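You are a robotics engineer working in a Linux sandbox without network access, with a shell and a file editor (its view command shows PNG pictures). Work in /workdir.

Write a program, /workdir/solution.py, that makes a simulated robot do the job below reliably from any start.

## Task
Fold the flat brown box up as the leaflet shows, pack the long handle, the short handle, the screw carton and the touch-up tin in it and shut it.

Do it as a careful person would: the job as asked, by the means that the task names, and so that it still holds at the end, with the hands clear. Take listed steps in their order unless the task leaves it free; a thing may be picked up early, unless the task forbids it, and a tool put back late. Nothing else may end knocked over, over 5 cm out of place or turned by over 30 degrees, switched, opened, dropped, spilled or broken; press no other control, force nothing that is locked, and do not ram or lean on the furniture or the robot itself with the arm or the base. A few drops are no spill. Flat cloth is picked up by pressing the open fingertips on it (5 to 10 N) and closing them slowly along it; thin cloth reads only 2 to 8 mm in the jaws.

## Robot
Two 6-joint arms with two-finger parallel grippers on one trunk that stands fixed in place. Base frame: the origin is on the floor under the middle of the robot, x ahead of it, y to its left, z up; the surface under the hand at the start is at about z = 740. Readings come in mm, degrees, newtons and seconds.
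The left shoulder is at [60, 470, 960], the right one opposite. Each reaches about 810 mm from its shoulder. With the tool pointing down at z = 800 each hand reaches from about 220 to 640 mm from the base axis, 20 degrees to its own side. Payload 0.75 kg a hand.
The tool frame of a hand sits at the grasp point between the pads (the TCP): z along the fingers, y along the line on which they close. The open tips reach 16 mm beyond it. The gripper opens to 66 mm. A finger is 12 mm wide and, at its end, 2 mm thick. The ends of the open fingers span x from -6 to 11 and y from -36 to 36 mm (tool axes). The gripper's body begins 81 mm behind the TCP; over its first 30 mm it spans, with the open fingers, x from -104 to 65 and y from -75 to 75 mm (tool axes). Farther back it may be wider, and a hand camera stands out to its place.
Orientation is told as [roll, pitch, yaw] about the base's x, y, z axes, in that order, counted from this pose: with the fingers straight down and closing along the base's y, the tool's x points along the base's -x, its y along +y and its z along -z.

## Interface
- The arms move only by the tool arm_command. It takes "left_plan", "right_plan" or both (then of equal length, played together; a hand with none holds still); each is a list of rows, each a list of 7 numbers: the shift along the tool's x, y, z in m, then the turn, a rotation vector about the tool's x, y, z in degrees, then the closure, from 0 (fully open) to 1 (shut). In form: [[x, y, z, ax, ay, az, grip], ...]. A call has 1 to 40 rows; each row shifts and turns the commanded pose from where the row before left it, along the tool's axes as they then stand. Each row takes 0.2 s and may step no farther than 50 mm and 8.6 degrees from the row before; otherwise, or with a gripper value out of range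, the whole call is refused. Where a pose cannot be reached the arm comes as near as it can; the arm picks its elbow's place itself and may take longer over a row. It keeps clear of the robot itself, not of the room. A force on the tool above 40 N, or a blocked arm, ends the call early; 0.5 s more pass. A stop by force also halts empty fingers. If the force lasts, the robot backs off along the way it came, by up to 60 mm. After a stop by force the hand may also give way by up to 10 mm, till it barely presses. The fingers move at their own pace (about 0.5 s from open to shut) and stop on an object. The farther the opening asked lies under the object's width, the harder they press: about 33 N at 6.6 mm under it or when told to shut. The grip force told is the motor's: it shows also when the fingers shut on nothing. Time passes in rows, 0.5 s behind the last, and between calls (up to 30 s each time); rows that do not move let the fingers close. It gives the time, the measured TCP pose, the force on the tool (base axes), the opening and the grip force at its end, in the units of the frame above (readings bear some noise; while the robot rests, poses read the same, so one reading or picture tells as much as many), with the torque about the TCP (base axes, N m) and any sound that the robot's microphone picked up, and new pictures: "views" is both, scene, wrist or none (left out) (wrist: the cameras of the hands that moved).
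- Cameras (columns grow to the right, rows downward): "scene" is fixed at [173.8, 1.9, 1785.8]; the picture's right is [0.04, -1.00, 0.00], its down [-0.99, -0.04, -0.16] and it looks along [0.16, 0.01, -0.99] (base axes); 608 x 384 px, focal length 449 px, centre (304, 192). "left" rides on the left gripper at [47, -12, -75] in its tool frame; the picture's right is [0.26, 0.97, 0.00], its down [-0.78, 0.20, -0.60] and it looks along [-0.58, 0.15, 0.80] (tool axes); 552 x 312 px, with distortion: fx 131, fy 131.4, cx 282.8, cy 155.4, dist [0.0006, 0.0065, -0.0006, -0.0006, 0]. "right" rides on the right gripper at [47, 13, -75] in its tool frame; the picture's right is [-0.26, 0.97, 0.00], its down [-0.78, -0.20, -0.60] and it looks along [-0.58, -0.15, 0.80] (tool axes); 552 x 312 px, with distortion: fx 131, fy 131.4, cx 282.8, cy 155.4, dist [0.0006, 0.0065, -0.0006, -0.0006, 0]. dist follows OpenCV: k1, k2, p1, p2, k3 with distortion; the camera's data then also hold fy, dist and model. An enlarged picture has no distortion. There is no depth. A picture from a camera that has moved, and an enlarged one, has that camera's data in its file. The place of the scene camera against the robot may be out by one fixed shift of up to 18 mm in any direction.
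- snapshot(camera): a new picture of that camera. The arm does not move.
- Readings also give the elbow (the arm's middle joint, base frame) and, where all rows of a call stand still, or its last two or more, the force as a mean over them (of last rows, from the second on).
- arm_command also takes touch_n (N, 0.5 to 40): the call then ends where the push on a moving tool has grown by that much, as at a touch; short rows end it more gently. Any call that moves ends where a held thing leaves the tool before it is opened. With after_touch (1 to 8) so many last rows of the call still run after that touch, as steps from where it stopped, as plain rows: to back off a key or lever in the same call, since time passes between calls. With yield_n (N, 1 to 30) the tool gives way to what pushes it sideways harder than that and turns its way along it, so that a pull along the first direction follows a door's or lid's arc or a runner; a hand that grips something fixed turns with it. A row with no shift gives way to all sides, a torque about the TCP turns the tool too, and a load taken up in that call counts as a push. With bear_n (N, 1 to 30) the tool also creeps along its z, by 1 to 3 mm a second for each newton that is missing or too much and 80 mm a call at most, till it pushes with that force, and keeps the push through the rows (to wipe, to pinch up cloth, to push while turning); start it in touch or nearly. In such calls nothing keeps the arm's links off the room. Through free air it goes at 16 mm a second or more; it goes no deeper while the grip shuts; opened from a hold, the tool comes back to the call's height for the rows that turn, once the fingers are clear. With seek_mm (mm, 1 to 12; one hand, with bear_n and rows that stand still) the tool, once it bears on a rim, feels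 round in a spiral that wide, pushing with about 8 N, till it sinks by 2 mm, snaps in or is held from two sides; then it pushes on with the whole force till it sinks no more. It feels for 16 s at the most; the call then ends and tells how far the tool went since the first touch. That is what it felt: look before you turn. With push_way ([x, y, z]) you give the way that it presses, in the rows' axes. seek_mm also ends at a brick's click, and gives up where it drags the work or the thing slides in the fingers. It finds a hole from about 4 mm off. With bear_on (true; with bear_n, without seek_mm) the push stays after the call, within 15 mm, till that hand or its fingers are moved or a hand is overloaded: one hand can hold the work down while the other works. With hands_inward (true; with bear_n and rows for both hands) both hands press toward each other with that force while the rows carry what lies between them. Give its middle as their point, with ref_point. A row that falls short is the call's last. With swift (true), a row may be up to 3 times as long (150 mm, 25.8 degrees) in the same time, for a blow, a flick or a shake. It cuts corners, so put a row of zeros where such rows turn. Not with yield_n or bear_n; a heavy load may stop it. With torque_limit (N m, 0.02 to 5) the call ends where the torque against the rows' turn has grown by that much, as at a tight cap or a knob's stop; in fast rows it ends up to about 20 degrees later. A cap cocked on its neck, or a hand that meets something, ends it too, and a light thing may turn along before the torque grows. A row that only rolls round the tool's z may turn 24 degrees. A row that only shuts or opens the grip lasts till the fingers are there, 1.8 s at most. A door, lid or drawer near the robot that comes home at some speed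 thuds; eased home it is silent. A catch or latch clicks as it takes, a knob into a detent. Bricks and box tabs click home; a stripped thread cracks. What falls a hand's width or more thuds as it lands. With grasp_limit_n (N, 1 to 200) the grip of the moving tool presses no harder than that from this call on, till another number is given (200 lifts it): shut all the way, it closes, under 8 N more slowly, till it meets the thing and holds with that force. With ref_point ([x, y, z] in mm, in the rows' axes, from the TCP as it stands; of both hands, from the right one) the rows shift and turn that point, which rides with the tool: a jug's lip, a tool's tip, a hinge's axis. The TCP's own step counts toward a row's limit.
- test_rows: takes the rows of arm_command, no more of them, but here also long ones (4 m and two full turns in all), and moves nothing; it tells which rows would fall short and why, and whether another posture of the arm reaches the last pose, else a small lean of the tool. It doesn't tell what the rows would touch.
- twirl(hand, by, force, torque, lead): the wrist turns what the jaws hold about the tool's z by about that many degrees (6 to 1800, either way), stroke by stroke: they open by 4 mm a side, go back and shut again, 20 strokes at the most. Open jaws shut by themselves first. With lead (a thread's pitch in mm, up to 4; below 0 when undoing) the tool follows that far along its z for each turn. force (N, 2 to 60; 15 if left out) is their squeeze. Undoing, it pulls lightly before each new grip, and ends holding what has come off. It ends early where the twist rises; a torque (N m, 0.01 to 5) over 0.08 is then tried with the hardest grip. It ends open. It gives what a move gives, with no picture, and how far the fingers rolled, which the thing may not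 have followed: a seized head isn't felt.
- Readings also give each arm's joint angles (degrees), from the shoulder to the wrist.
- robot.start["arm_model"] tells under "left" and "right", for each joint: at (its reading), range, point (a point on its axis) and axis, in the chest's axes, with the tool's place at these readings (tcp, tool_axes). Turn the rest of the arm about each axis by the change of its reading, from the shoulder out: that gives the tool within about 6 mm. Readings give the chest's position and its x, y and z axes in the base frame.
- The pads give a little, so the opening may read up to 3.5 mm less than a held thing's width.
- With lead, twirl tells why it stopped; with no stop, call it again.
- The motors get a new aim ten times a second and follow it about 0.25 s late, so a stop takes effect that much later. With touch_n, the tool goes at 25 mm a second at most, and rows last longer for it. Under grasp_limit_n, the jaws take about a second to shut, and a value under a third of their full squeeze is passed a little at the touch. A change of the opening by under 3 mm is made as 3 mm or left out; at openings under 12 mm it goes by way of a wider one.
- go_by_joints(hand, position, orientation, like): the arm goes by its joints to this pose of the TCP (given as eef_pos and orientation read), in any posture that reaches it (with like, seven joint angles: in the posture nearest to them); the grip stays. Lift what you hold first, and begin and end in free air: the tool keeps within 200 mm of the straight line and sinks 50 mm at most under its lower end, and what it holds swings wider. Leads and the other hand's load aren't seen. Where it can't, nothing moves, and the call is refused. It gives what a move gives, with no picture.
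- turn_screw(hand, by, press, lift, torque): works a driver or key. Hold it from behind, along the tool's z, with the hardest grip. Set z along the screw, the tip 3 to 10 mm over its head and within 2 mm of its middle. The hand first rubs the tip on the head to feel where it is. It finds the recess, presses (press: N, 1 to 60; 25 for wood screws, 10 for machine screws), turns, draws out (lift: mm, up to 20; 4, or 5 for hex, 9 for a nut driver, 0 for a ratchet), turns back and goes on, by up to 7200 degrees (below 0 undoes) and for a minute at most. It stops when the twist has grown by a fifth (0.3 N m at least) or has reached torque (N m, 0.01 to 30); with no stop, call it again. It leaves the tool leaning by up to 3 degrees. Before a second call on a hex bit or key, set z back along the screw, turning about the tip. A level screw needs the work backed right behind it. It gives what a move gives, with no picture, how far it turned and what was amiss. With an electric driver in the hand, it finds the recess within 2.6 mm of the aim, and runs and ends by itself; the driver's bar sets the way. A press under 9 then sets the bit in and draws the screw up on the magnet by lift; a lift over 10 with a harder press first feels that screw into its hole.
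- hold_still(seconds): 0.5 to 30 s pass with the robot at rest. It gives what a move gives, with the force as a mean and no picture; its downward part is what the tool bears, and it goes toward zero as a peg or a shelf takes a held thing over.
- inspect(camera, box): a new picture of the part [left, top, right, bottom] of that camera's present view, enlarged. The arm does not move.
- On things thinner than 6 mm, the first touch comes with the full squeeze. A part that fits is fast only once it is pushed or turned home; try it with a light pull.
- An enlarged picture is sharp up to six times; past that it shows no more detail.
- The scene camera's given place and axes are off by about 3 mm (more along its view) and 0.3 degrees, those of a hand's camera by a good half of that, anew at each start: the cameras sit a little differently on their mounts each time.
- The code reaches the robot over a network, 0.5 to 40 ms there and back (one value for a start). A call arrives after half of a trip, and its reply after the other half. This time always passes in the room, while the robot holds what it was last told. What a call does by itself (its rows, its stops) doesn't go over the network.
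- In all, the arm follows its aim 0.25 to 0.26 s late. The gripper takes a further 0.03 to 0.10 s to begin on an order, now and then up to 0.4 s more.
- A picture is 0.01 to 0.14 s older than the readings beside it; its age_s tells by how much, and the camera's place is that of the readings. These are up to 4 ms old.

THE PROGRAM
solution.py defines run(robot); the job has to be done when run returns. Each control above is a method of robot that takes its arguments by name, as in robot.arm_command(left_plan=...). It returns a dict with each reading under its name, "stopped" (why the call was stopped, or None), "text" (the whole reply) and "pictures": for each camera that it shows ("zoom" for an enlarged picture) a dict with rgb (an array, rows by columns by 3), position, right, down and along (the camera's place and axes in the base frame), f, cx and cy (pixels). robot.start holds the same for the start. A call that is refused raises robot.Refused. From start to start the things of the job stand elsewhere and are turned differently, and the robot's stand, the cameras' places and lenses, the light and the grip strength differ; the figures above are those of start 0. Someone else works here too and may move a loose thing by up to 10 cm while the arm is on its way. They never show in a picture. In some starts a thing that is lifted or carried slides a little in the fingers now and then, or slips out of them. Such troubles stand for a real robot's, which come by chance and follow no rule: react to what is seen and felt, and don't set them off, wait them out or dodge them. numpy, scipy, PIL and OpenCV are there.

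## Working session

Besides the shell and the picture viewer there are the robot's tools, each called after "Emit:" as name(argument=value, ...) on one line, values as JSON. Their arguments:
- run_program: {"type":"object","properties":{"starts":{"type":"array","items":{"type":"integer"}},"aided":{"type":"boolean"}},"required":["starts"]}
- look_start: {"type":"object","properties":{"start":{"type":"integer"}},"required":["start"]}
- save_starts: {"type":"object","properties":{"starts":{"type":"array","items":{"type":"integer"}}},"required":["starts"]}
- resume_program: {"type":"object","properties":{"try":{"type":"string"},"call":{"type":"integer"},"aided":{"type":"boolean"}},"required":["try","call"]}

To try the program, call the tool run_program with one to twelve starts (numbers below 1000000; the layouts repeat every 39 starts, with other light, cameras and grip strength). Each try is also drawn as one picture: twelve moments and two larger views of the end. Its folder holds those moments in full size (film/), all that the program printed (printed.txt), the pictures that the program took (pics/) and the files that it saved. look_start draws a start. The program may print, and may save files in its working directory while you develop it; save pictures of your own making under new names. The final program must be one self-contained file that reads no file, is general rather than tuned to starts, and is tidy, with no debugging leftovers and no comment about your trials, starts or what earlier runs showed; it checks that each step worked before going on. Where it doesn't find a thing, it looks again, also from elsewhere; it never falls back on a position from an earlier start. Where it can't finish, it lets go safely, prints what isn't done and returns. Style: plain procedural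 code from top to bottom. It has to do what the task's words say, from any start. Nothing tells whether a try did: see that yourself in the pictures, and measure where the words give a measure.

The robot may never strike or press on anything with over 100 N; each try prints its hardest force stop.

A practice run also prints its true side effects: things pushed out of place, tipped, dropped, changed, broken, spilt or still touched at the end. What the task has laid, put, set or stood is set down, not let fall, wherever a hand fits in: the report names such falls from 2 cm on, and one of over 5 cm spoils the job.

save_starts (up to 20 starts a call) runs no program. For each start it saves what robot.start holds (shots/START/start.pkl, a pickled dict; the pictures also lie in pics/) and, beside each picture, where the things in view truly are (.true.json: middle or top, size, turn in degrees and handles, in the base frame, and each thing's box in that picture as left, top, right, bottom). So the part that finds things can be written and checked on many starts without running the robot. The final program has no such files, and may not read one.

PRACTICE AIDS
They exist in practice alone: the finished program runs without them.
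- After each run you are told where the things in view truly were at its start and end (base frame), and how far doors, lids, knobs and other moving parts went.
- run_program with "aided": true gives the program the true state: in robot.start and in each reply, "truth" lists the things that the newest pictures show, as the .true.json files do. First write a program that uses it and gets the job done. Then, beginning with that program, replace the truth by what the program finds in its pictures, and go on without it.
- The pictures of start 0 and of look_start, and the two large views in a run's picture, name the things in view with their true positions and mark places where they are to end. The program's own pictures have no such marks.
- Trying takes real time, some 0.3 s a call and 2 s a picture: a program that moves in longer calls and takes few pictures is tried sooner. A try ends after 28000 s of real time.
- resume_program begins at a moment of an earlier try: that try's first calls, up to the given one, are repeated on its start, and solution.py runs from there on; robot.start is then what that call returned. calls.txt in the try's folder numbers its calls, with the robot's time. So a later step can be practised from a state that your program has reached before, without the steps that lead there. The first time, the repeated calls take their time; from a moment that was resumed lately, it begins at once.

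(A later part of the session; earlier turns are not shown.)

```bash
cd /workdir && wc -l src/*.py && cat src/a_base.py src/b_arms.py
```

```text
  123 src/a_base.py
  234 src/b_arms.py
  475 src/c_see.py
  234 src/d_parts.py
  406 src/e_fold.py
  149 src/f_run.py
 1621 total
"""Fold the flat mailer box, pack the two handles, the screw carton and the tin in it, and shut it.

Lengths are in mm, angles in degrees, forces in N. The box frame has its origin on the table under the
middle of the box's floor; u runs across the box, away from the robot, and v along it, toward the lid.

The card springs back by nearly half of any fold and is too thin to pinch off the table. So a panel is
first creased by holding it down and tipping the rest of the box up, and then folded well past its angle.
"""
import cv2
import numpy as np
from scipy.ndimage import map_coordinates
from scipy.optimize import least_squares

TABLE = 740.0
SIDE = {'left': 1, 'right': -1}
END = {-1: 'near', 1: 'far'}

state = {}      # the robot, its last reply, the scene camera's pose and what is known of the table
arms = {}       # for each hand: its calibration, its aim and the pose last commanded
box = {}        # the box's place (x, y, yaw) and the angles of its panels
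parts = {}      # the place (x, y, yaw) of each part, or None if it is not seen on the table
packed = set()  # the parts that are in the box


class Trouble(Exception):
    """A move or a step did not go as planned."""


# ---------------------------------------------------------------- geometry

def rot(x=0.0, y=0.0, z=0.0):
    """The rotation with this rotation vector."""
    return cv2.Rodrigues(np.radians(np.array([x, y, z], float)))[0]


def rotvec(rotation):
    return np.degrees(cv2.Rodrigues(np.ascontiguousarray(rotation))[0].ravel())


def cos_sin(angle):
    return np.cos(np.radians(angle)), np.sin(np.radians(angle))


def placed(place, points):
    """Points of a thing that lies on the table at place (x, y, yaw), in the base frame."""
    return np.asarray(points, float) @ rot(z=place[2]).T + [place[0], place[1], TABLE]


def relative(place, points):
    """The reverse of placed."""
    return (np.asarray(points, float) - [place[0], place[1], TABLE]) @ rot(z=place[2])


def prism(outline, height):
    return np.array([(x, y, z) for z in (0, height) for x, y in outline], float)


def rectangle(x0, x1, y0, y1):
    return [(x0, y0), (x1, y0), (x1, y1), (x0, y1)]


# ---------------------------------------------------------------- the box and the parts

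def cut_blank():
    """For each panel: its parent, a point on its hinge, the hinge's axis, and its shape as it lies flat."""
    panels = {}
    for name, parent, axis, (u0, v0), (u1, v1) in (
            ('floor', None, 0, (101.5, -91.5), (101.5, 91.5)),
            ('front wall', 'floor', -1, (102, -91.5), (102, -139.5)),
            ('wall top', 'front wall', -1, (98.3, -139.5), (98.3, -145.8)),
            ('inner wall', 'wall top', -1, (98.3, -145.8), (95.5, -191.8)),
            ('back wall', 'floor', 1, (101, 91.5), (101, 139.5)),
            ('lid', 'back wall', 1, (97, 139.5), (97, 311.7)),
            ('flap', 'lid', 1, (91.3, 311.7), (80.3, 350.7))):
        panels[name] = (parent, (0, v0, 1.5), (axis, 0, 0), prism([(-u0, v0), (u0, v0), (u1, v1), (-u1, v1)], 3))
    for s, end in END.items():
        for name, parent, hinge, axis, outline in (
                ('side', 'floor', (101.5, 0), (0, -s, 0), rectangle(101.5, 148.7, -88.5, 88.5)),
                ('front ear', end + ' side', (0, -88.5), (-1, 0, 0),
                 [(104, -147.6), (136.7, -147.6), (146.7, -127.5), (146.7, -88.5), (104, -88.5)]),
                ('back ear', end + ' side', (0, 88.5), (1, 0, 0),
                 [(104, 88.5), (146.7, 88.5), (146.7, 123), (136.7, 143), (104, 143)]),
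                ('wing', 'lid', (97, 0), (0, -s, 0),
                 [(97, 145.5), (104, 147), (113, 152.5), (121.5, 162), (129.5, 175), (136.3, 189), (136.3, 289),
                  (97, 304.5)])):
            panels[f'{end} {name}'] = (parent, (s * hinge[0], hinge[1], 1.5), axis,
                                       prism([(s * u, v) for u, v in outline], 3))
    return panels


def handle(length, slot):
    end = length / 2
    blocks = [rectangle(-end, end, 4, 20), rectangle(-end, 16 - end, -20, 4), rectangle(end - 16, end, -20, 4)]
    by_bar = [(x, 12, turn, 16) for x in (0, -14, 14) for turn in (0, 180)]
    by_post = [(x, -10, turn, 16) for x in (8 - end, end - 8) for turn in (90, -90)]
    return dict(solids=[prism(block, 16) for block in blocks], squeeze=25, slot=slot, grips=by_bar + by_post)


PANELS = cut_blank()
LEAFLET = np.array([(x, y, z) for y in (-210, 210) for x, z in ((0, 0), (145, 265))])

# A grip is (x, y, turn of the jaws, width) in the part's frame; a slot is (u, v) in the box.
PARTS = {
    'long handle': handle(144, (0, 56)),
    'short handle': handle(96, (-27, 3)),
    'screw carton': dict(solids=[prism(rectangle(-28, 28, -17, 17), 20)], squeeze=10, slot=(-20, -47),
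                         grips=[(0, 0, 0, 34), (0, 0, 180, 34), (0, 0, 90, 56), (0, 0, -90, 56)]),
    'touch-up tin': dict(solids=[prism([18 * np.array(cos_sin(a)) for a in range(0, 360, 20)], 22)], squeeze=15,
                         slot=(56, -20), grips=[(0, 0, turn, 36) for turn in range(0, 360, 30)])}


def box_solids(angles):
    """The panels in the box frame, folded to these angles."""
    frames = {None: (np.eye(3), np.zeros(3))}
    solids = []
    for name, (parent, hinge, axis, shape) in PANELS.items():
        turn = rot(*np.multiply(axis, angles[name]))
        rotation, shift = frames[parent]
        frames[name] = rotation @ turn, rotation @ (hinge - turn @ hinge) + shift
        solids.append(shape @ frames[name][0].T + frames[name][1])
    return solids


# ---------------------------------------------------------------- the arms

DOWN = np.diag([-1.0, 1.0, -1.0])
FLANGE = rot(y=-90) @ DOWN
UPPER_ARM = np.array([59.55, 0, 300])
FOREARM, HAND = 300.0, 199.7
REACH = 587                                             # of the wrist, with the elbow still a little bent
LOWEST = np.array([-174, -103, 3, -174, -104, -174])
HIGHEST = np.array([174, 69, 177, 174, 125, 174])
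STIFFNESS = np.array([130, 180, 350, 80, 200, 20.0])    # N m per radian
TRUNK = 'a hand would meet the trunk'


def shoulder(hand):
    return np.array([60, 470 * SIDE[hand], 960.0])


def wrist_of(hand, position, rotation):
    """Where the wrist is for this pose of the tool, counted from the shoulder."""
    return position - HAND * rotation[:, 2] - shoulder(hand)


def lowest_corner(rotation, y=0):
    return np.array([np.interp(rotation[2, 0], [-.05, .05], [8, -2]), y, 16])


def leaning(hand, position, rotation):
    """The pose with the hand leaning about its fingertips toward its shoulder, as far as it must to reach."""
    tips = position + rotation @ lowest_corner(rotation)
    for _ in range(35):
        wrist = wrist_of(hand, position, rotation)
        if np.linalg.norm(wrist) < REACH:
            break
        rotation = rotation @ rot(y=np.sign(wrist @ rotation[:, 0]))
        position = tips - rotation @ lowest_corner(rotation)
    return position, rotation


def forward(hand, joints):
    """The TCP's position and rotation for six joint angles."""
    s = -SIDE[hand]
    waist = rot(z=s * joints[0])
    forearm = waist @ rot(y=joints[1] + joints[2] - 90)
    tool = forearm @ rot(x=s * joints[3]) @ rot(y=joints[4]) @ rot(x=s * joints[5]) @ FLANGE
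    return shoulder(hand) + waist @ rot(y=joints[1]) @ UPPER_ARM + FOREARM * forearm[:, 0] + HAND * tool[:, 2], tool


def inverse(hand, position, rotation):
    """The joint angles for a pose, elbow up, or None if it is too far."""
    s = -SIDE[hand]
    wrist = wrist_of(hand, position, rotation)
    upper, span = np.linalg.norm(UPPER_ARM), np.linalg.norm(wrist)
    if not 60 < span < upper + FOREARM - 1:
        return None
    waist, rise = np.degrees([np.arctan2(wrist[1], wrist[0]), np.arcsin(wrist[2] / span)])
    at_shoulder = np.degrees(np.arccos((upper ** 2 + span ** 2 - FOREARM ** 2) / (2 * upper * span)))
    pitch = np.degrees(np.arccos((FOREARM ** 2 + span ** 2 - upper ** 2) / (2 * FOREARM * span))) - rise
    lift = np.degrees(np.arctan2(UPPER_ARM[2], UPPER_ARM[0])) - rise - at_shoulder
    rest = (rot(z=waist) @ rot(y=pitch)).T @ rotation @ FLANGE.T
    roll, bend, twist = np.degrees([np.arctan2(rest[1, 0], -rest[2, 0]), np.arccos(np.clip(rest[0, 0], -1, 1)),
                                    np.arctan2(rest[0, 1], rest[0, 2])])
    return np.array([s * waist, lift, pitch + 90 - lift, s * roll, bend, s * twist])


def joints_for(hand, position, rotation):
    """What the motors have to read for the tool to be truly at this pose, or None if they cannot."""
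    joints = inverse(hand, position, rotation)
    if joints is None:
        return None
    joints = joints - arms[hand]['offsets']
    return joints if (joints > LOWEST).all() and (joints < HIGHEST).all() else None


def read_joints(hand):
    reply = state['reply']
    roll, pitch, yaw = reply[hand + '_orientation']
    return inverse(hand, np.array(reply[hand + '_eef_pos']), rot(z=yaw) @ rot(y=pitch) @ rot(x=roll) @ DOWN)


def true_pose(hand, joints):
    return forward(hand, joints + arms[hand]['offsets'])


def aim(hand):
    return true_pose(hand, arms[hand]['joints'])


def gap_of(hand):
    return state['reply'][hand + '_finger_gap']


def lag_of(hand):
    """How far the tool is from its aim, in the box's axes."""
    return (true_pose(hand, read_joints(hand))[0] - aim(hand)[0]) @ rot(z=box['place'][2])


def play_and_sag(joints):
    """By how much each soft joint trails its command, from friction and from the arm's weight."""
    (c, s), forearm = cos_sin(joints[1]), cos_sin(joints[1] + joints[2])[1]
    tool = forward('right', np.r_[0, joints[1:]])[1][0, 2]
    load = (UPPER_ARM[0] * c + UPPER_ARM[2] * s + 180 * forearm + 50 * tool) / 400
    return np.array([.19, .48 + .7 * load, .45, .2, .22, .2]), np.array([-.09, -1.5 * load, -.2, .28, -.23, -.08])


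def next_row(hand, joints, gap, push):
    """The row that brings the soft arm to these joint angles and makes it press with the force push."""
    arm = arms[hand]
    play, sag = play_and_sag(joints)
    strain = np.zeros(6)
    if push.any():
        here = forward(hand, joints)[0]
        levers = np.array([forward(hand, joints + .01 * unit)[0] - here for unit in np.eye(6)]) / np.radians(10)
        strain = np.degrees(levers @ push / STIFFNESS)
    lead = np.clip(arm['lead'] + 3 * (joints - arm['joints']) + 1.5 * (strain - arm['strain']), -play, play)
    position, rotation = forward(hand, joints + strain + lead + sag)
    start, axes = arm['command']
    shift, turn = (position - start) @ axes, rotvec(axes.T @ rotation)
    share = 1 / max(1, np.linalg.norm(shift) / 49, np.linalg.norm(turn) / 8.5)
    arm.update(joints=joints, gap=gap, push=push, strain=strain, lead=lead,
               command=(start + axes @ shift * share, axes @ rot(*turn * share)))
    return [float(x) for x in (*shift * share / 1000, *turn * share, np.clip(1 - gap / 66, 0, 1))]


def come_to_rest(hand, joints, command):
    arms[hand].update(joints=joints, command=command, lead=np.zeros(6), strain=np.zeros(6), push=np.zeros(3))


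def lay_track(ways, step, turn):
    """Cut the hands' ways into rows of (joints, gap, push); a hand whose way is shorter waits at its end."""
    last = {hand: (*aim(hand), arms[hand]['gap'], arms[hand]['push']) for hand in ways}
    track = []
    for i in range(max(len(way) for way in ways.values())):
        goal, ends, count = {}, {}, 1
        for hand, way in ways.items():
            position, rotation, gap, push = way[min(i, len(way) - 1)]
            goal[hand] = *leaning(hand, position, rotation), gap, push
            ends[hand] = [inverse(hand, *point[:2]) for point in (last[hand], goal[hand])]
            if ends[hand][1] is None:
                raise Trouble(f'the {hand} hand cannot reach that far')
            angle = np.linalg.norm(rotvec(last[hand][1].T @ goal[hand][1]))
            twist = abs(ends[hand][1][5] - ends[hand][0][5])
            count = max(count, np.linalg.norm(goal[hand][0] - last[hand][0]) / step,
                        (angle if twist < 170 else twist + 60) / turn,
                        np.linalg.norm(goal[hand][3] - last[hand][3]) / 5 - .999)
        for share in np.linspace(0, 1, int(np.ceil(count)) + 1)[1:]:
            track.append({})
            for hand in ways:
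                position, gap, push = (last[hand][k] + (goal[hand][k] - last[hand][k]) * share for k in (0, 2, 3))
                rotation = forward(hand, ends[hand][0] + (ends[hand][1] - ends[hand][0]) * share)[1]
                joints = joints_for(hand, position, rotation)
                if joints is None:
                    raise Trouble(f'the {hand} hand cannot go that way')
                track[-1][hand] = joints, gap, push
        last = goal
    return track


def go(left=(), right=(), step=25, turn=6, rubbing=False, **options):
    """Lead the hands through their waypoints (position, rotation, gap, push).

    With rubbing, card is meant to slide through the jaws, so a stop for a thing leaving the tool is passed over.
    """
    ways = {hand: way for hand, way in (('left', left), ('right', right)) if way}
    track = lay_track(ways, step, turn)
    while track:
        rows = {hand + '_plan': [next_row(hand, *point[hand]) for point in track[:40]] for hand in ways}
        reply = state['reply'] = state['robot'].arm_command(**rows, **options)
        stop, done = reply['stopped'], 40
        if stop or 'out of reach' in reply['text']:
            state['adrift'] = True
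            for hand in SIDE:
                joints = read_joints(hand)
                come_to_rest(hand, joints, forward(hand, joints + play_and_sag(joints)[1]))
            if not (rubbing and stop and 'held thing' in stop):
                raise Trouble(stop or (TRUNK if "robot's body" in reply['text'] else 'a pose was out of reach'))
            done = min(max(1, int(stop.split()[3]) - 1), max(1, len(track) - 1))
        state['clicks'] += str(reply.get('heard')).count('click')
        track = track[done:]


def swing(hand, position, rotation):
    """Go to a pose in free air by the joints, which also makes the commanded pose known exactly."""
    joints = joints_for(hand, *leaning(hand, position, rotation))
    if joints is None:
        raise Trouble(f'the {hand} hand cannot reach that pose')
    position, rotation = forward(hand, joints)
    turned = rotation @ DOWN
    angles = np.degrees([np.arctan2(turned[2, 1], turned[2, 2]), -np.arcsin(turned[2, 0]),
                         np.arctan2(turned[1, 0], turned[0, 0])])
    state['reply'] = state['robot'].go_by_joints(hand=hand, position=position.tolist(), orientation=angles.tolist(),
                                                 like=np.insert(joints, 2, 0).tolist())
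    come_to_rest(hand, joints, (position, rotation))


def waypoint(point, rotation, finger=0, gap=0, push=(0, 0, 0), place=None):
    """The waypoint that puts a fingertip's lowest corner at a point; all is given in the frame of the box (or place).

    finger is 1 or -1 for the pad on that side of the tool's y, 0 for the middle between the pads.
    """
    place = box['place'] if place is None else place
    axes = rot(z=place[2])
    return placed(place, point - rotation @ lowest_corner(rotation, finger * gap / 2)), axes @ rotation, gap, axes @ push


def across(hand, point, tilt=0, lean=25, finger=0, gap=0, push=(0, 0, 0)):
    """A waypoint with the jaws closing along u. The hand tilts toward +u and leans toward its own shoulder."""
    s = SIDE[hand]
    return waypoint(point, rot(y=tilt) @ rot(x=-s * lean) @ rot(z=-s * 90) @ DOWN, s * finger, gap, push)


def along(point, tilt=0, finger=0, gap=0, push=(0, 0, 0)):
    """A waypoint with the jaws closing along v. The hand tilts toward +v."""
    return waypoint(point, rot(x=-tilt) @ DOWN, finger, gap, push)


def stay(hand, gap=None, push=(0, 0, 0), rise=0):
    """A waypoint at the hand's present aim, or above it."""
    position, rotation = aim(hand)
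    return position + [0, 0, rise], rotation, arms[hand]['gap'] if gap is None else gap, rot(z=box['place'][2]) @ push


def let_go():
    """After trouble: loosen whatever is held and take the hands straight up."""
    for rise in (0, 30, 30, 40):
        for hand in SIDE:
            holding = state['reply'][hand + '_grasp_force'] > 3 and gap_of(hand) > 1
            gap = min(66, gap_of(hand) + 20) if holding else arms[hand]['gap']
            if aim(hand)[0][2] < TABLE + 230:
                try:
                    go(**{hand: [stay(hand, gap, rise=rise)] * 2}, step=10, rubbing=True, grasp_limit_n=200)
                except Trouble as trouble:
                    print(f'While letting go: {trouble}')
```

```bash
cd /workdir && cat src/e_fold.py
```

```text
# ---------------------------------------------------------------- placing the box

# For each kind of work: the best y for the box; how far from its middle the hands work toward the trunk, and between
# which v; how far the table has to back it there; and how far the sides and the wings reach toward the leaflet.
NEEDS = {'near side': (30, 114, (30, 30), 132, 158, 146), 'far side': (30, 100, (30, 30), 105, 160, 192),
         'ears': (30, 108, (-90, 110), 105, 150, 146), 'tray': (-50, 121, (20, 225), 132, 110, 146)}


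def drawback(place, work):
    """How badly a place suits this work: the box should lie clear of the trunk, the table's edge and the leaflet."""
    best_y, inward, ends, backed, side, wing = NEEDS[work]
    x, y, yaw = place
    u, v, _ = relative(place, placed(state['leaflet'], np.linspace(LEAFLET[0], LEAFLET[2], 85))).T
    reach = np.interp(v, [-200, -150, 150, 190, 300, 360], [105, side, side, 146, wing, wing - 50])
    on_leaflet = (reach - u)[(v > -200) & (v < 360)].max(initial=0)
    nearest = placed(place, [(-inward, end, 0) for end in ends])[:, 0].min()
    too_near = max(0, state['trunk'] - nearest, state['edge'] + backed - inward - nearest)
    awkward = max(x - 398, .3 * (386 - x), 0) + .4 * abs(y - best_y) + abs(yaw) * (.6 + .06 * abs(yaw))
    return 1.5 * on_leaflet + 4 * too_near + awkward


def work_place(work):
    places = [(x, NEEDS[work][0], yaw) for x in range(356, 431, 2) for yaw in range(-12, 13)]
    return np.array(min(places, key=lambda place: drawback(place, work)), float)


def fingertip(hand, place, spot, push):
    """A waypoint for the shut fingertips at a spot on the box, leaning toward the shoulder as far as needed."""
    point = placed(place, spot)
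    bearing = np.degrees(np.arctan2(*(point - shoulder(hand))[1::-1]))
    lean = np.degrees(np.arcsin(np.clip((np.linalg.norm((point - shoulder(hand))[:2]) - 560) / 216, .15, .75)))
    rotation = rot(z=bearing) @ rot(y=-lean) @ DOWN
    return waypoint(point - [0, 0, TABLE], rotation, 0, 0, push, place=(0, 0, 0))


def slide_blank(goal):
    """Press the box down with a fingertip of each hand and slide it to the goal."""
    start, spots = box['place'], {}
    for hand, v in (('left', 240), ('right', -115 if box['angles']['front wall'] < 5 else -35)):
        u = min(range(-80, 81, 10), key=lambda u: abs(placed(start, [u, v, 0])[0] - 370) + abs(u) / 4)
        spots[hand] = np.array([u, v, 3.0])

    def both(place, rise=0, press=0, drag=0):
        ways = {}
        for hand, spot in spots.items():
            travel = placed(goal, spot) - placed(start, spot)
            push = drag * travel / max(np.linalg.norm(travel), 5) - [0, 0, press]
            ways[hand] = fingertip(hand, place, spot + [0, 0, rise], push)
        return ways

    def follow(points, **options):
        go([point['left'] for point in points], [point['right'] for point in points], **options)

    follow([both(start, 80), both(start, 30), both(start, 8)], step=20, turn=8)
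    follow([both(start), both(start, 0, 8)], step=3)
    follow([both(start + (goal - start) * share, 0, 8, 4) for share in [*np.linspace(0, 1, 6), 1, 1, 1]], step=8)
    follow([both(goal, 0, 4), both(goal), both(goal, 15), both(goal, 70)], step=15)
    box['place'] = goal


def front_wall_grip(gap, rise=0, push=(0, 0, 0)):
    return along([0, -88, 22 + rise], gap=gap, push=push)


def take_front_wall():
    """Grip the front wall lightly: a hard pinch works its tabs out of their slots."""
    go(right=[front_wall_grip(44, 60), front_wall_grip(44)] + [front_wall_grip(0)] * 4, step=15, grasp_limit_n=14)


def leave_front_wall():
    go(right=[front_wall_grip(0)] * 2 + [front_wall_grip(44)] * 2 + [front_wall_grip(44, 60)], step=12)


def carry_tray(goal):
    """Take the folded tray by its front wall and slide it to the goal."""
    take_front_wall()
    box['place'] = goal
    leave_front_wall()


# ---------------------------------------------------------------- sides and wings

def crease_near_side():
    """The right hand holds the near side down while a left fingertip lifts the opposite edge of the flat box."""
    def hold(rise, push=(0, 0, 0)):
        return across('right', [-110, 30, 3 + rise], 2, 28, push=push)

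    def edge(angle, away=0, rise=0, push=(0, 0, 0)):
        (c, s), length = cos_sin(angle), 250.2 + away
        return across('left', [length * c + 1.5 * s - 101.5, 30, 1.5 + length * s - 1.5 * c + rise], 5 - .8 * angle, 28,
                      1, 66, push)

    def lift(angle, force):
        c, s = cos_sin(angle)
        return edge(angle, push=force * np.array([-c - .29 * s, 0, .29 * c - s]))

    firm = hold(0, (5, 0, -16))
    go([edge(0, 5, 70), edge(0, 5, 8)], [hold(70), hold(8)], step=15)
    go([edge(0, 5), edge(0, 5, push=(0, 0, -3)), edge(0, push=(-7, 0, -2))], [hold(0), hold(0, (4, 0, -16)), firm], step=3)
    go([lift(angle, 7) for angle in [*np.linspace(0, 46, 14)[1:], *[46] * 10]], [firm], step=10)
    shares = np.linspace(1, 0, 7)[1:]
    go([lift(22 + 24 * share, 1 + 6 * share) for share in shares] + [edge(22, 15)] * 2 + [edge(10, 15, 30), edge(10, 15, 70)],
       [hold(0, (5 * share, 0, -8 - 8 * share)) for share in shares] + [hold(0, (0, 0, -6)), hold(10), hold(50)], step=15)
    box['angles']['near side'] = 21


def tip_up(grip, hold):
    """Tip the box up by a wall and lower it again, while the other hand holds a panel down.

    grip(angle, gap, rise) and hold(rise, press) give the waypoints of the two hands.
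    """
    angles = np.linspace(0, 56, 12)
    return [([grip(0, 44, 70), grip(0, 44, 35), grip(0, 44)], [hold(70), hold(8), hold(0)]),
            ([grip(0, 44), grip(0), grip(0)], [hold(0, 1)]),
            ([grip(angle) for angle in [*angles[1:], *[56] * 8]], [hold(4 * cos_sin(angle)[1], 1) for angle in angles[1:]]),
            ([grip(angle) for angle in angles[-2::-1]] + [grip(0), grip(0, 40), grip(0, 40, 70)],
             [hold(np.interp(angle, [0, 25], [14, 3]), np.interp(angle, [20, 40], [0, 1])) for angle in angles[-2::-1]]
             + [hold(20), hold(60), hold(70)])]


def crease_sideways(s, kind):
    """The left hand holds a side or a wing down while the right tips the box up by the opposite side wall."""
    hinge, v, grip_v = {'side': (101.5, 30, 30), 'wing': (97, 225, 20)}[kind]

    def hold(rise, press=0):
        return across('left', [s * (hinge + 9), v, 3 + rise], 4 * s, 20 if kind == 'wing' else 28, push=(0, 0, -9 * press))

    def grip(angle, gap=0, rise=0):
        c, k = cos_sin(angle)
        return across('right', [s * (103 - 204.5 * c + 20 * k), grip_v, 204.5 * k + 20 * c + rise],
                      s * max(.7 * angle, 5 * s), gap=gap)

    for gripping, holding in tip_up(grip, hold):
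        go(holding, gripping, step=12)
    box['angles'][f'{END[s]} {kind}'] = 21


def fold_over(s, kind):
    """Fold a creased side or wing as far inward as it goes, while the other hand anchors the box."""
    hinge, length, v = {'side': (101.5, 47.2, 30), 'wing': (97, 39.3, 200)}[kind]
    pusher, holder = ('right', 'left') if s < 0 else ('left', 'right')

    def pad(angle, away=0, rise=0, force=0):
        (c, k), below = cos_sin(angle), np.interp(angle, [45, 90], [8, 12])
        radius, drop = (length, below) if angle < 90 else (length - below, 0)
        point = [s * (hinge + radius * c + 1.5 * k + away), v, max(radius * k + 1.5 - 1.5 * c - drop, 5) + rise]
        c, k = cos_sin(max(angle - 90, 0))
        lean = np.interp(angle, [25, 70], [5, 28]) if s < 0 else 28     # upright, the gripper passes over the trunk
        return across(pusher, point, -s * np.interp(angle, [90, 150], [2, -20]), lean, s, 66,
                      (-s * force * c, 0, -force * k))

    def anchor(against=0, rise=0, press=16):
        if s < 0:
            return across(holder, [hinge + 8.5, v, 3 + rise], 0, 28, push=(-.6 * against, 0, -press))
        return across(holder, [-hinge, v, 16 + rise], 5, 28, gap=0 if press else 44, push=(.55 * against, 0, -press / 2))

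    go(**{pusher: [pad(16, 9, 70), pad(16, 9, 8)], holder: [anchor(0, 70, 0), anchor(0, 8, 0)]}, step=15)
    go(**{pusher: [pad(16, 9), pad(16, 9), pad(16, 2)], holder: [anchor(0, 0, 0), anchor()]}, step=3)
    force = 8
    for start, end in ((16, 40), (40, 65), (65, 100), (100, 140), (140, 178)):
        angles = np.linspace(start, end, 6)
        go(**{pusher: [pad(angle, force=force) for angle in angles],
              holder: [anchor(force * cos_sin(max(angle - 90, 0))[0]) for angle in angles]}, step=4)
        c, k = cos_sin(max(end - 90, 0))
        force = np.clip(force + .6 * lag_of(pusher) @ [s * c, 0, k], 3, 14)
    go(**{pusher: [pad(180, force=10)] * 12, holder: [anchor()]})
    go(**{pusher: [pad(angle) for angle in np.linspace(165, 85, 6)]}, step=8)
    go(**{pusher: [pad(85, 20), pad(85, 20, 60)], holder: [anchor(0, 0, 0), anchor(0, 70, 0)]}, step=10)
    box['angles'][f'{END[s]} {kind}'] = 84 if kind == 'side' else 96


def floor_hold(hand, u, v, rise, press=0):
    return along([u, v, 3 + rise], 30 * SIDE[hand], push=(0, 0, -press))


# ---------------------------------------------------------------- ears and front wall

def fold_ear(s, which):
    """Sweep an ear inward with one open finger, low down, while the other hand holds the floor."""
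    e, pusher, holder = (-1, 'right', 'left') if which == 'front' else (1, 'left', 'right')

    def pad(angle, rise=0, force=0, away=0, inward=0):
        (c, k), radius = cos_sin(angle), np.interp(angle, [80, 120], [38, 42]) - inward
        behind = np.interp(angle, [0, 90, 130, 170], [2, 7, 8, 10])
        point = [s * (102 - radius * k + behind * c + away), e * (93 + radius * c + behind * k),
                 np.interp(angle, [80, 120], [8, 28]) + rise]
        return across(pusher, point, s * min(angle / 6, 5), 24, s, 66, (-s * c * force, -e * k * force, 0))

    holding = [floor_hold(holder, -35 * s, -5 * e, *step) for step in ((70,), (8,), (3,), (0,), (0, 16))]
    go(**{pusher: [pad(0, rise, away=17, inward=46) for rise in (70, 45, 0)], holder: holding[:3]}, step=15)
    go(**{holder: holding[3:]}, step=3)
    angles = [*np.linspace(0, 90, 9)[1:], *np.linspace(90, 162, 9)]
    go(**{pusher: [pad(0, away=8, inward=30), pad(0)] + [pad(angle, force=2.5) for angle in angles]}, step=6)
    go(**{pusher: [pad(163, force=2)] * 8 + [pad(150), pad(130), pad(110), pad(100, 45)]}, step=8)
    go(**{holder: holding[3::-1]}, step=15)
    box['angles'][f'{END[s]} {which} ear'] = 88


def pinch_back_ear(s):
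    """Pinch a back ear flat against its side, so that it stays out of the back wall's way."""
    def jaws(v, inward, outward, rise=0):
        return across('left', [s * (101.5 + (outward - inward) / 2), v, 16 + rise], -3, 24, gap=max(0, inward + outward))

    holding = [floor_hold('right', -35 * s, -5, *step) for step in ((70,), (8,), (3,), (0,), (0, 16))]
    go([jaws(118, 36, 18, 70), jaws(118, 36, 18, 50)], holding, step=12)
    sweep = [jaws(118, 36, 18), jaws(95, 36, 18), jaws(80, 34, 16), jaws(67, 26, 11), jaws(57, 15, 6)]
    go(sweep + [jaws(55, 1, -1)] * 12, step=8)
    go(sweep[:1:-1] + [jaws(85, 34, 16, 55)], step=10, rubbing=True)
    go(right=holding[3::-1], step=15)
    box['angles'].update({f'{END[s]} side': 88, f'{END[s]} back ear': 93})


def crease_front():
    """The right hand holds the front wall down while the left tips the box up by its near side."""
    def hold(rise, press=0):
        return floor_hold('right', 0, -101, rise, 14 * press)

    def grip(angle, gap=0, rise=0):
        c, k = cos_sin(angle)
        return across('left', [-104, 120 * c - 21 * k - 88, 120 * k + 21 * c + rise], -3, 35 - angle / 2, gap=gap)

    for gripping, holding in tip_up(grip, hold):
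        go(gripping, holding, step=12)
    box['angles']['front wall'] = 22


def roll_front():
    """Push the front wall up, roll the inner wall over the ears, pinch it home and press its tabs into their slots.

    Meanwhile the left hand holds the far side upright, which stops the wall from being pushed in over the floor.
    """
    def hold(press=0, against=0, gap=0, rise=0):
        return across('left', [101.5, 30, 16 + rise], -3, gap=gap, push=(0, -against, -press))

    def inner_pad(v, z, tilt, gap, push=(0, 0, 0)):
        return along([56, v, z], -tilt, 1, gap, push)

    def raising(angle, away=0, rise=0, force=0):
        (c, s), (bent_c, bent_s) = cos_sin(angle), cos_sin(angle + bend)
        length, drop = (52.3, 10 + 1.5 * bent_c) if angle + bend < 90 else (42.3, 1.5 * bent_c)
        return inner_pad(-93.5 - 48 * c - length * bent_c - 1.5 * bent_s - away,
                         1.5 + 48 * s + length * bent_s - drop + rise,
                         np.interp(angle, [20, 90], [22, 12]), np.interp(angle, [55, 90], [0, 44]), (0, force, 0))

    def backing(angle, away=0, rise=0, force=0):
        c, s = cos_sin(angle)
        return along([56, -93 - 39 * c - away, 39 * s + rise], -70, -1, 66, (0, force, 0))

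    def rolling(slope):
        """The pad on the inner wall, when that points this far below the level."""
        (c, s), (top_c, top_s) = cos_sin(slope), cos_sin(np.interp(slope, [-90, -10], [5, 50]))
        v = -91.5 + 6.3 * top_s + 37.5 * c + np.interp(slope, [-90, 0, 90], [-3.5, 0, 1.5])
        z = 49.5 + 6.3 * top_c - 37.5 * s + 1.5 * c
        force = np.interp(slope, [-90, -50, 0, 25, 60], [4.5, 6, 6.5, 5.5, 0])
        if sprung and slope < 8:
            tilt = np.degrees(np.arctan2(z - 39, v + 93))
            return inner_pad(v, z, tilt, np.hypot(z - 39, v + 93), (0, np.interp(slope, [-30, 8], [4, 2]), -force * c))
        gap = max(44 * (slope < 0), v + np.interp(slope, [0, 12], [102, 92]))
        return inner_pad(v, z, np.interp(slope, [30, 70], [12, 0]), gap, (0, -force * min(s, 0), -force * c))

    def pinch(tilt=0, press=0, z=14):
        return along([56, -88, z], tilt, push=(0, 0, -press))

    def ridge(rise, press=0):
        return across('left', [-72, -83, 53 + rise], -13, 22, push=(0, 0, -press))

    start, bend = box['angles']['front wall'], box['angles']['wall top'] + box['angles']['inner wall']
    sprung = start + bend > 85      # half rolled, it is too limp to be pushed by its edge; the outer finger backs it
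    lift, slope = (backing, -60) if sprung else (raising, bend - 90)
    state['clicks'] = 0
    go([hold(gap=44, rise=rise) for rise in (70, 35, 0)], [lift(start - 2, 10 + bend / 10, rise) for rise in (60, 10, 0)],
       step=15, grasp_limit_n=200)
    go([hold(gap=44), hold(), hold(), hold(12)], [lift(start - 2, 8), lift(start - 2, 3)], step=3)
    go([hold(12, 2)], [lift(angle, force=4) for angle in np.linspace(start - 2, 90, 11)], step=6)
    for last in (-40, -15, 0, 15, 30, 45, 60, 90):
        if slope < last:
            go([hold(12, 5 * (last < 0))], [rolling(at) for at in np.linspace(slope, last, 6)], step=5, rubbing=True)
            box['angles'].update({'front wall': 52, 'wall top': 25 + .25 * last, 'inner wall': 25 + .25 * last})
            slope = last
        if lag_of('right')[2] > 27:
            raise Trouble('the inner wall does not go down')
    go(right=[pinch()] * 5, step=5, rubbing=True)
    for _ in range(8):      # if the tabs stick on the floor, working the jaws like a ratchet lifts them
        if gap_of('right') > 11 and not state['clicks']:
            go(right=[pinch(8, z=6)] * 3 + [pinch(4, z=18)] + [pinch(4 - gap_of('right'), z=18)] * 4 + [pinch()],
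               turn=3, rubbing=True)
    if not 6.5 < gap_of('right') < 22 and not state['clicks']:
        raise Trouble('the inner wall does not lie against the ears')
    go([hold(), hold(gap=40), hold(gap=40), hold(gap=40, rise=60), across('left', [-15, 45, 75], -8), ridge(35), ridge(5)],
       step=15, rubbing=True)
    for press in (16, 20, 22, 22):
        if not state['clicks']:
            go([ridge(2)], [pinch(-5), pinch(), pinch(), pinch()], turn=3, rubbing=True, grasp_limit_n=200)
            go([ridge(0), ridge(0, 8), ridge(0, 8)] + [ridge(0, press)] * 4, [pinch()] * 3 + [pinch(0, 8)],
               step=3, rubbing=True, grasp_limit_n=14)
        for tilts, limit in (((-6, -6), 14), ((-6, -6, -6, 0, 6, 6, 6), 200), ((0, 0, 0), 14)):
            if not state['clicks']:     # the ratchet worked the other way drags the inner wall down
                go([ridge(0, press - 2)], [pinch(tilt, 6) for tilt in tilts], turn=3, rubbing=True, grasp_limit_n=limit)
    if state['clicks']:
        box['angles'].update({'front wall': 90, 'wall top': 80, 'inner wall': 100})
    go([ridge(0), ridge(30), ridge(70)], [pinch()], rubbing=True)
    go(right=[stay('right', 50), stay('right', 50), stay('right', 50, rise=70)])


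def seat_front():
    """Press the front wall's ridge down, so that the tabs sit deep in their slots."""
    def ridge(rise, press=0):
        return across('right', [0, -89, 52 + rise], 0, 4, push=(0, 0, -press))

    go(right=[ridge(50), ridge(6)], turn=8)
    go(right=[ridge(0, press) for press in (0, 12, 18, 22) for _ in range(5)], step=3)
    go(right=[ridge(0), ridge(60)], step=15)


# ---------------------------------------------------------------- flap and lid

def fold_flap():
    """The right hand tips the box so that the flap comes off the table; the left takes it and bends it up."""
    def wall(tip):
        c, k = cos_sin(tip)
        return along([0, 5 * c - 22 * k - 93, 5 * k + 22 * c], -tip)

    def flap(tip, angle, gap=0, away=0, push=(0, 0, 0)):
        (c, k), (flap_c, flap_k) = cos_sin(.92 * tip), cos_sin(angle)
        return along([0, 404.7 * c - 93 + (11 + away) * flap_c, 404.7 * k + 1.5 + (11 + away) * flap_k], 90 - angle,
                     gap=gap, push=push)

    go([along([0, 330, 184], 30, gap=66)], grasp_limit_n=200)
    take_front_wall()
    go([along([0, 400, 184], 45, gap=66), flap(16, 30, 66, 60)], [wall(8), wall(16)], step=20)
    go([flap(16, 30, 66)] * 2 + [flap(16, 30)] * 3, step=10)
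    tips = np.linspace(16, 0, 7)[1:]
    go([flap(tip, 75 - tip * 45 / 16) for tip in tips], [wall(tip) for tip in tips], step=10)
    go([flap(0, angle, push=(0, 0, -3)) for angle in (90, 110, 130, 130, 130, 130, 130)])
    go([flap(0, 105), flap(0, 80), flap(0, 78, 30), flap(0, 78, 30), flap(0, 78, 30, 60)], step=12)
    leave_front_wall()
    box['angles']['flap'] = 67


def on_lid(back, lid, distance, height):
    """The point (u = 0) at this distance from the lid's hinge and height over its inner face's plane."""
    (back_c, back_s), (c, s) = cos_sin(back), cos_sin(back + lid)
    return np.array([0, 91.5 + 48 * back_c + distance * c - height * s, 1.5 + 48 * back_s + distance * s + height * c])


def crease_lid():
    """Lift the lid by a wing, so that it stays high enough for a finger to get under it."""
    def wing(angle, gap=0, away=0):
        return across('left', on_lid(.85 * angle, .15 * angle, 95, 18 + away) + [-95, 0, 0], 5, 25 - .7 * angle, gap=gap)

    take_front_wall()
    go([wing(0, 40, 70), wing(0, 40), wing(0, 40)], step=15)
    go([wing(0)] * 9, [front_wall_grip(0, push=(0, 0, -6))], grasp_limit_n=15)
    go([wing(angle) for angle in [*np.linspace(0, 78, 14)[1:], *[78] * 12]], step=12)
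    go([wing(65), wing(50), wing(38), wing(32, 30), wing(32, 30), wing(32, 30, 60)], step=12, grasp_limit_n=200)
    leave_front_wall()
    box['angles']['back wall'] = 22


def raise_lid():
    """Get a finger behind the lid, push the back wall upright and bend the lid over until it hangs above the tray."""
    def behind(back, lid, distance, away=0):
        point = on_lid(back, lid, distance, -1.5 - away)
        return along([0, point[1], max(point[2], 50)], np.interp(back + lid, [30, 90, 150], [72, 42, 50]))

    back, lid = box['angles']['back wall'], box['angles']['lid']
    take_front_wall()
    go([along([0, 360, 220], 30, gap=0), behind(back, lid, 225, 35), behind(back, lid, 148, 25)], step=20)
    go([behind(back + (90 - back) * share, lid + 10 * share, np.interp(share, [.4, 1], [148, 95]))
        for share in np.linspace(0, 1, 11)], [front_wall_grip(0, push=(0, 0, -6))], step=10)
    go(right=[front_wall_grip(40), front_wall_grip(40), front_wall_grip(40, 40), along([0, -130, 70], -25, gap=40),
              along([0, -104, 12], -35), along([0, -97, 12], -35)], step=15)
    go([behind(90, angle, 85) for angle in np.linspace(min(lid + 12, 60), 60, 9)], step=8)
    if lag_of('left')[2] > 15:
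        raise Trouble('the lid does not go down')


def tuck_flap():
    """With one right finger on the lid and the other pushing the flap in, shut the lid; the left backs the box."""
    def jaws(ajar, inward, gap, tilt, against=0, press=0, rise=0):
        return along(on_lid(90, 90 - ajar, 172.2 - inward, -1.5) + [0, 0, rise], tilt, 1, gap, (0, against, -press))

    def backing(away, z=38, against=0):
        return along([0, 94 + away, z], 25, push=(0, -against, 0))

    go(right=[along([0, -125, 20], -30), along([0, -125, 150], -10, gap=66), jaws(32, 28, 66, -4, rise=22),
              jaws(32, 28, 66, -4, rise=3), jaws(23, 28, 66, -4)], step=12)
    go([along([0, 45, 125], 45), backing(14, 90), backing(14), backing(2), backing(0)], step=12)
    go(right=[jaws(18, 28, 66, -4)], step=5)
    force = 7
    go([backing(0, against=force)], [jaws(18, 46, 44, -4, force)] * 2, step=3, rubbing=True)
    force = np.clip(force - lag_of('right')[1], 2, 14)
    go([backing(0, against=force)], [jaws(18, 46, 44, -4, force)] * 3 + [jaws(8, 46, 44, -14, force, 2)] * 4,
       step=3, rubbing=True)
    go([backing(0, against=1)], [jaws(7, 46, 66, -6, 0, 3)] * 2, step=3, rubbing=True)
    go([backing(0, against=3)], [jaws(0, 46, 66, 0, 0, press) for press in (3, 10, 16) for _ in range(3)], step=5, rubbing=True)
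    go([backing(6)], [jaws(0, 46, 66, 0), jaws(0, 46, 66, 0, rise=15)], step=5, rubbing=True)
    go([backing(15, 90), backing(60, 160)], [jaws(0, 46, 66, 0, rise=70)], rubbing=True)


def shut_lid():
    raise_lid()
    tuck_flap()
    box['angles'].update({'back wall': 90, 'lid': 90, 'flap': 88, 'near wing': 90, 'far wing': 90})
```

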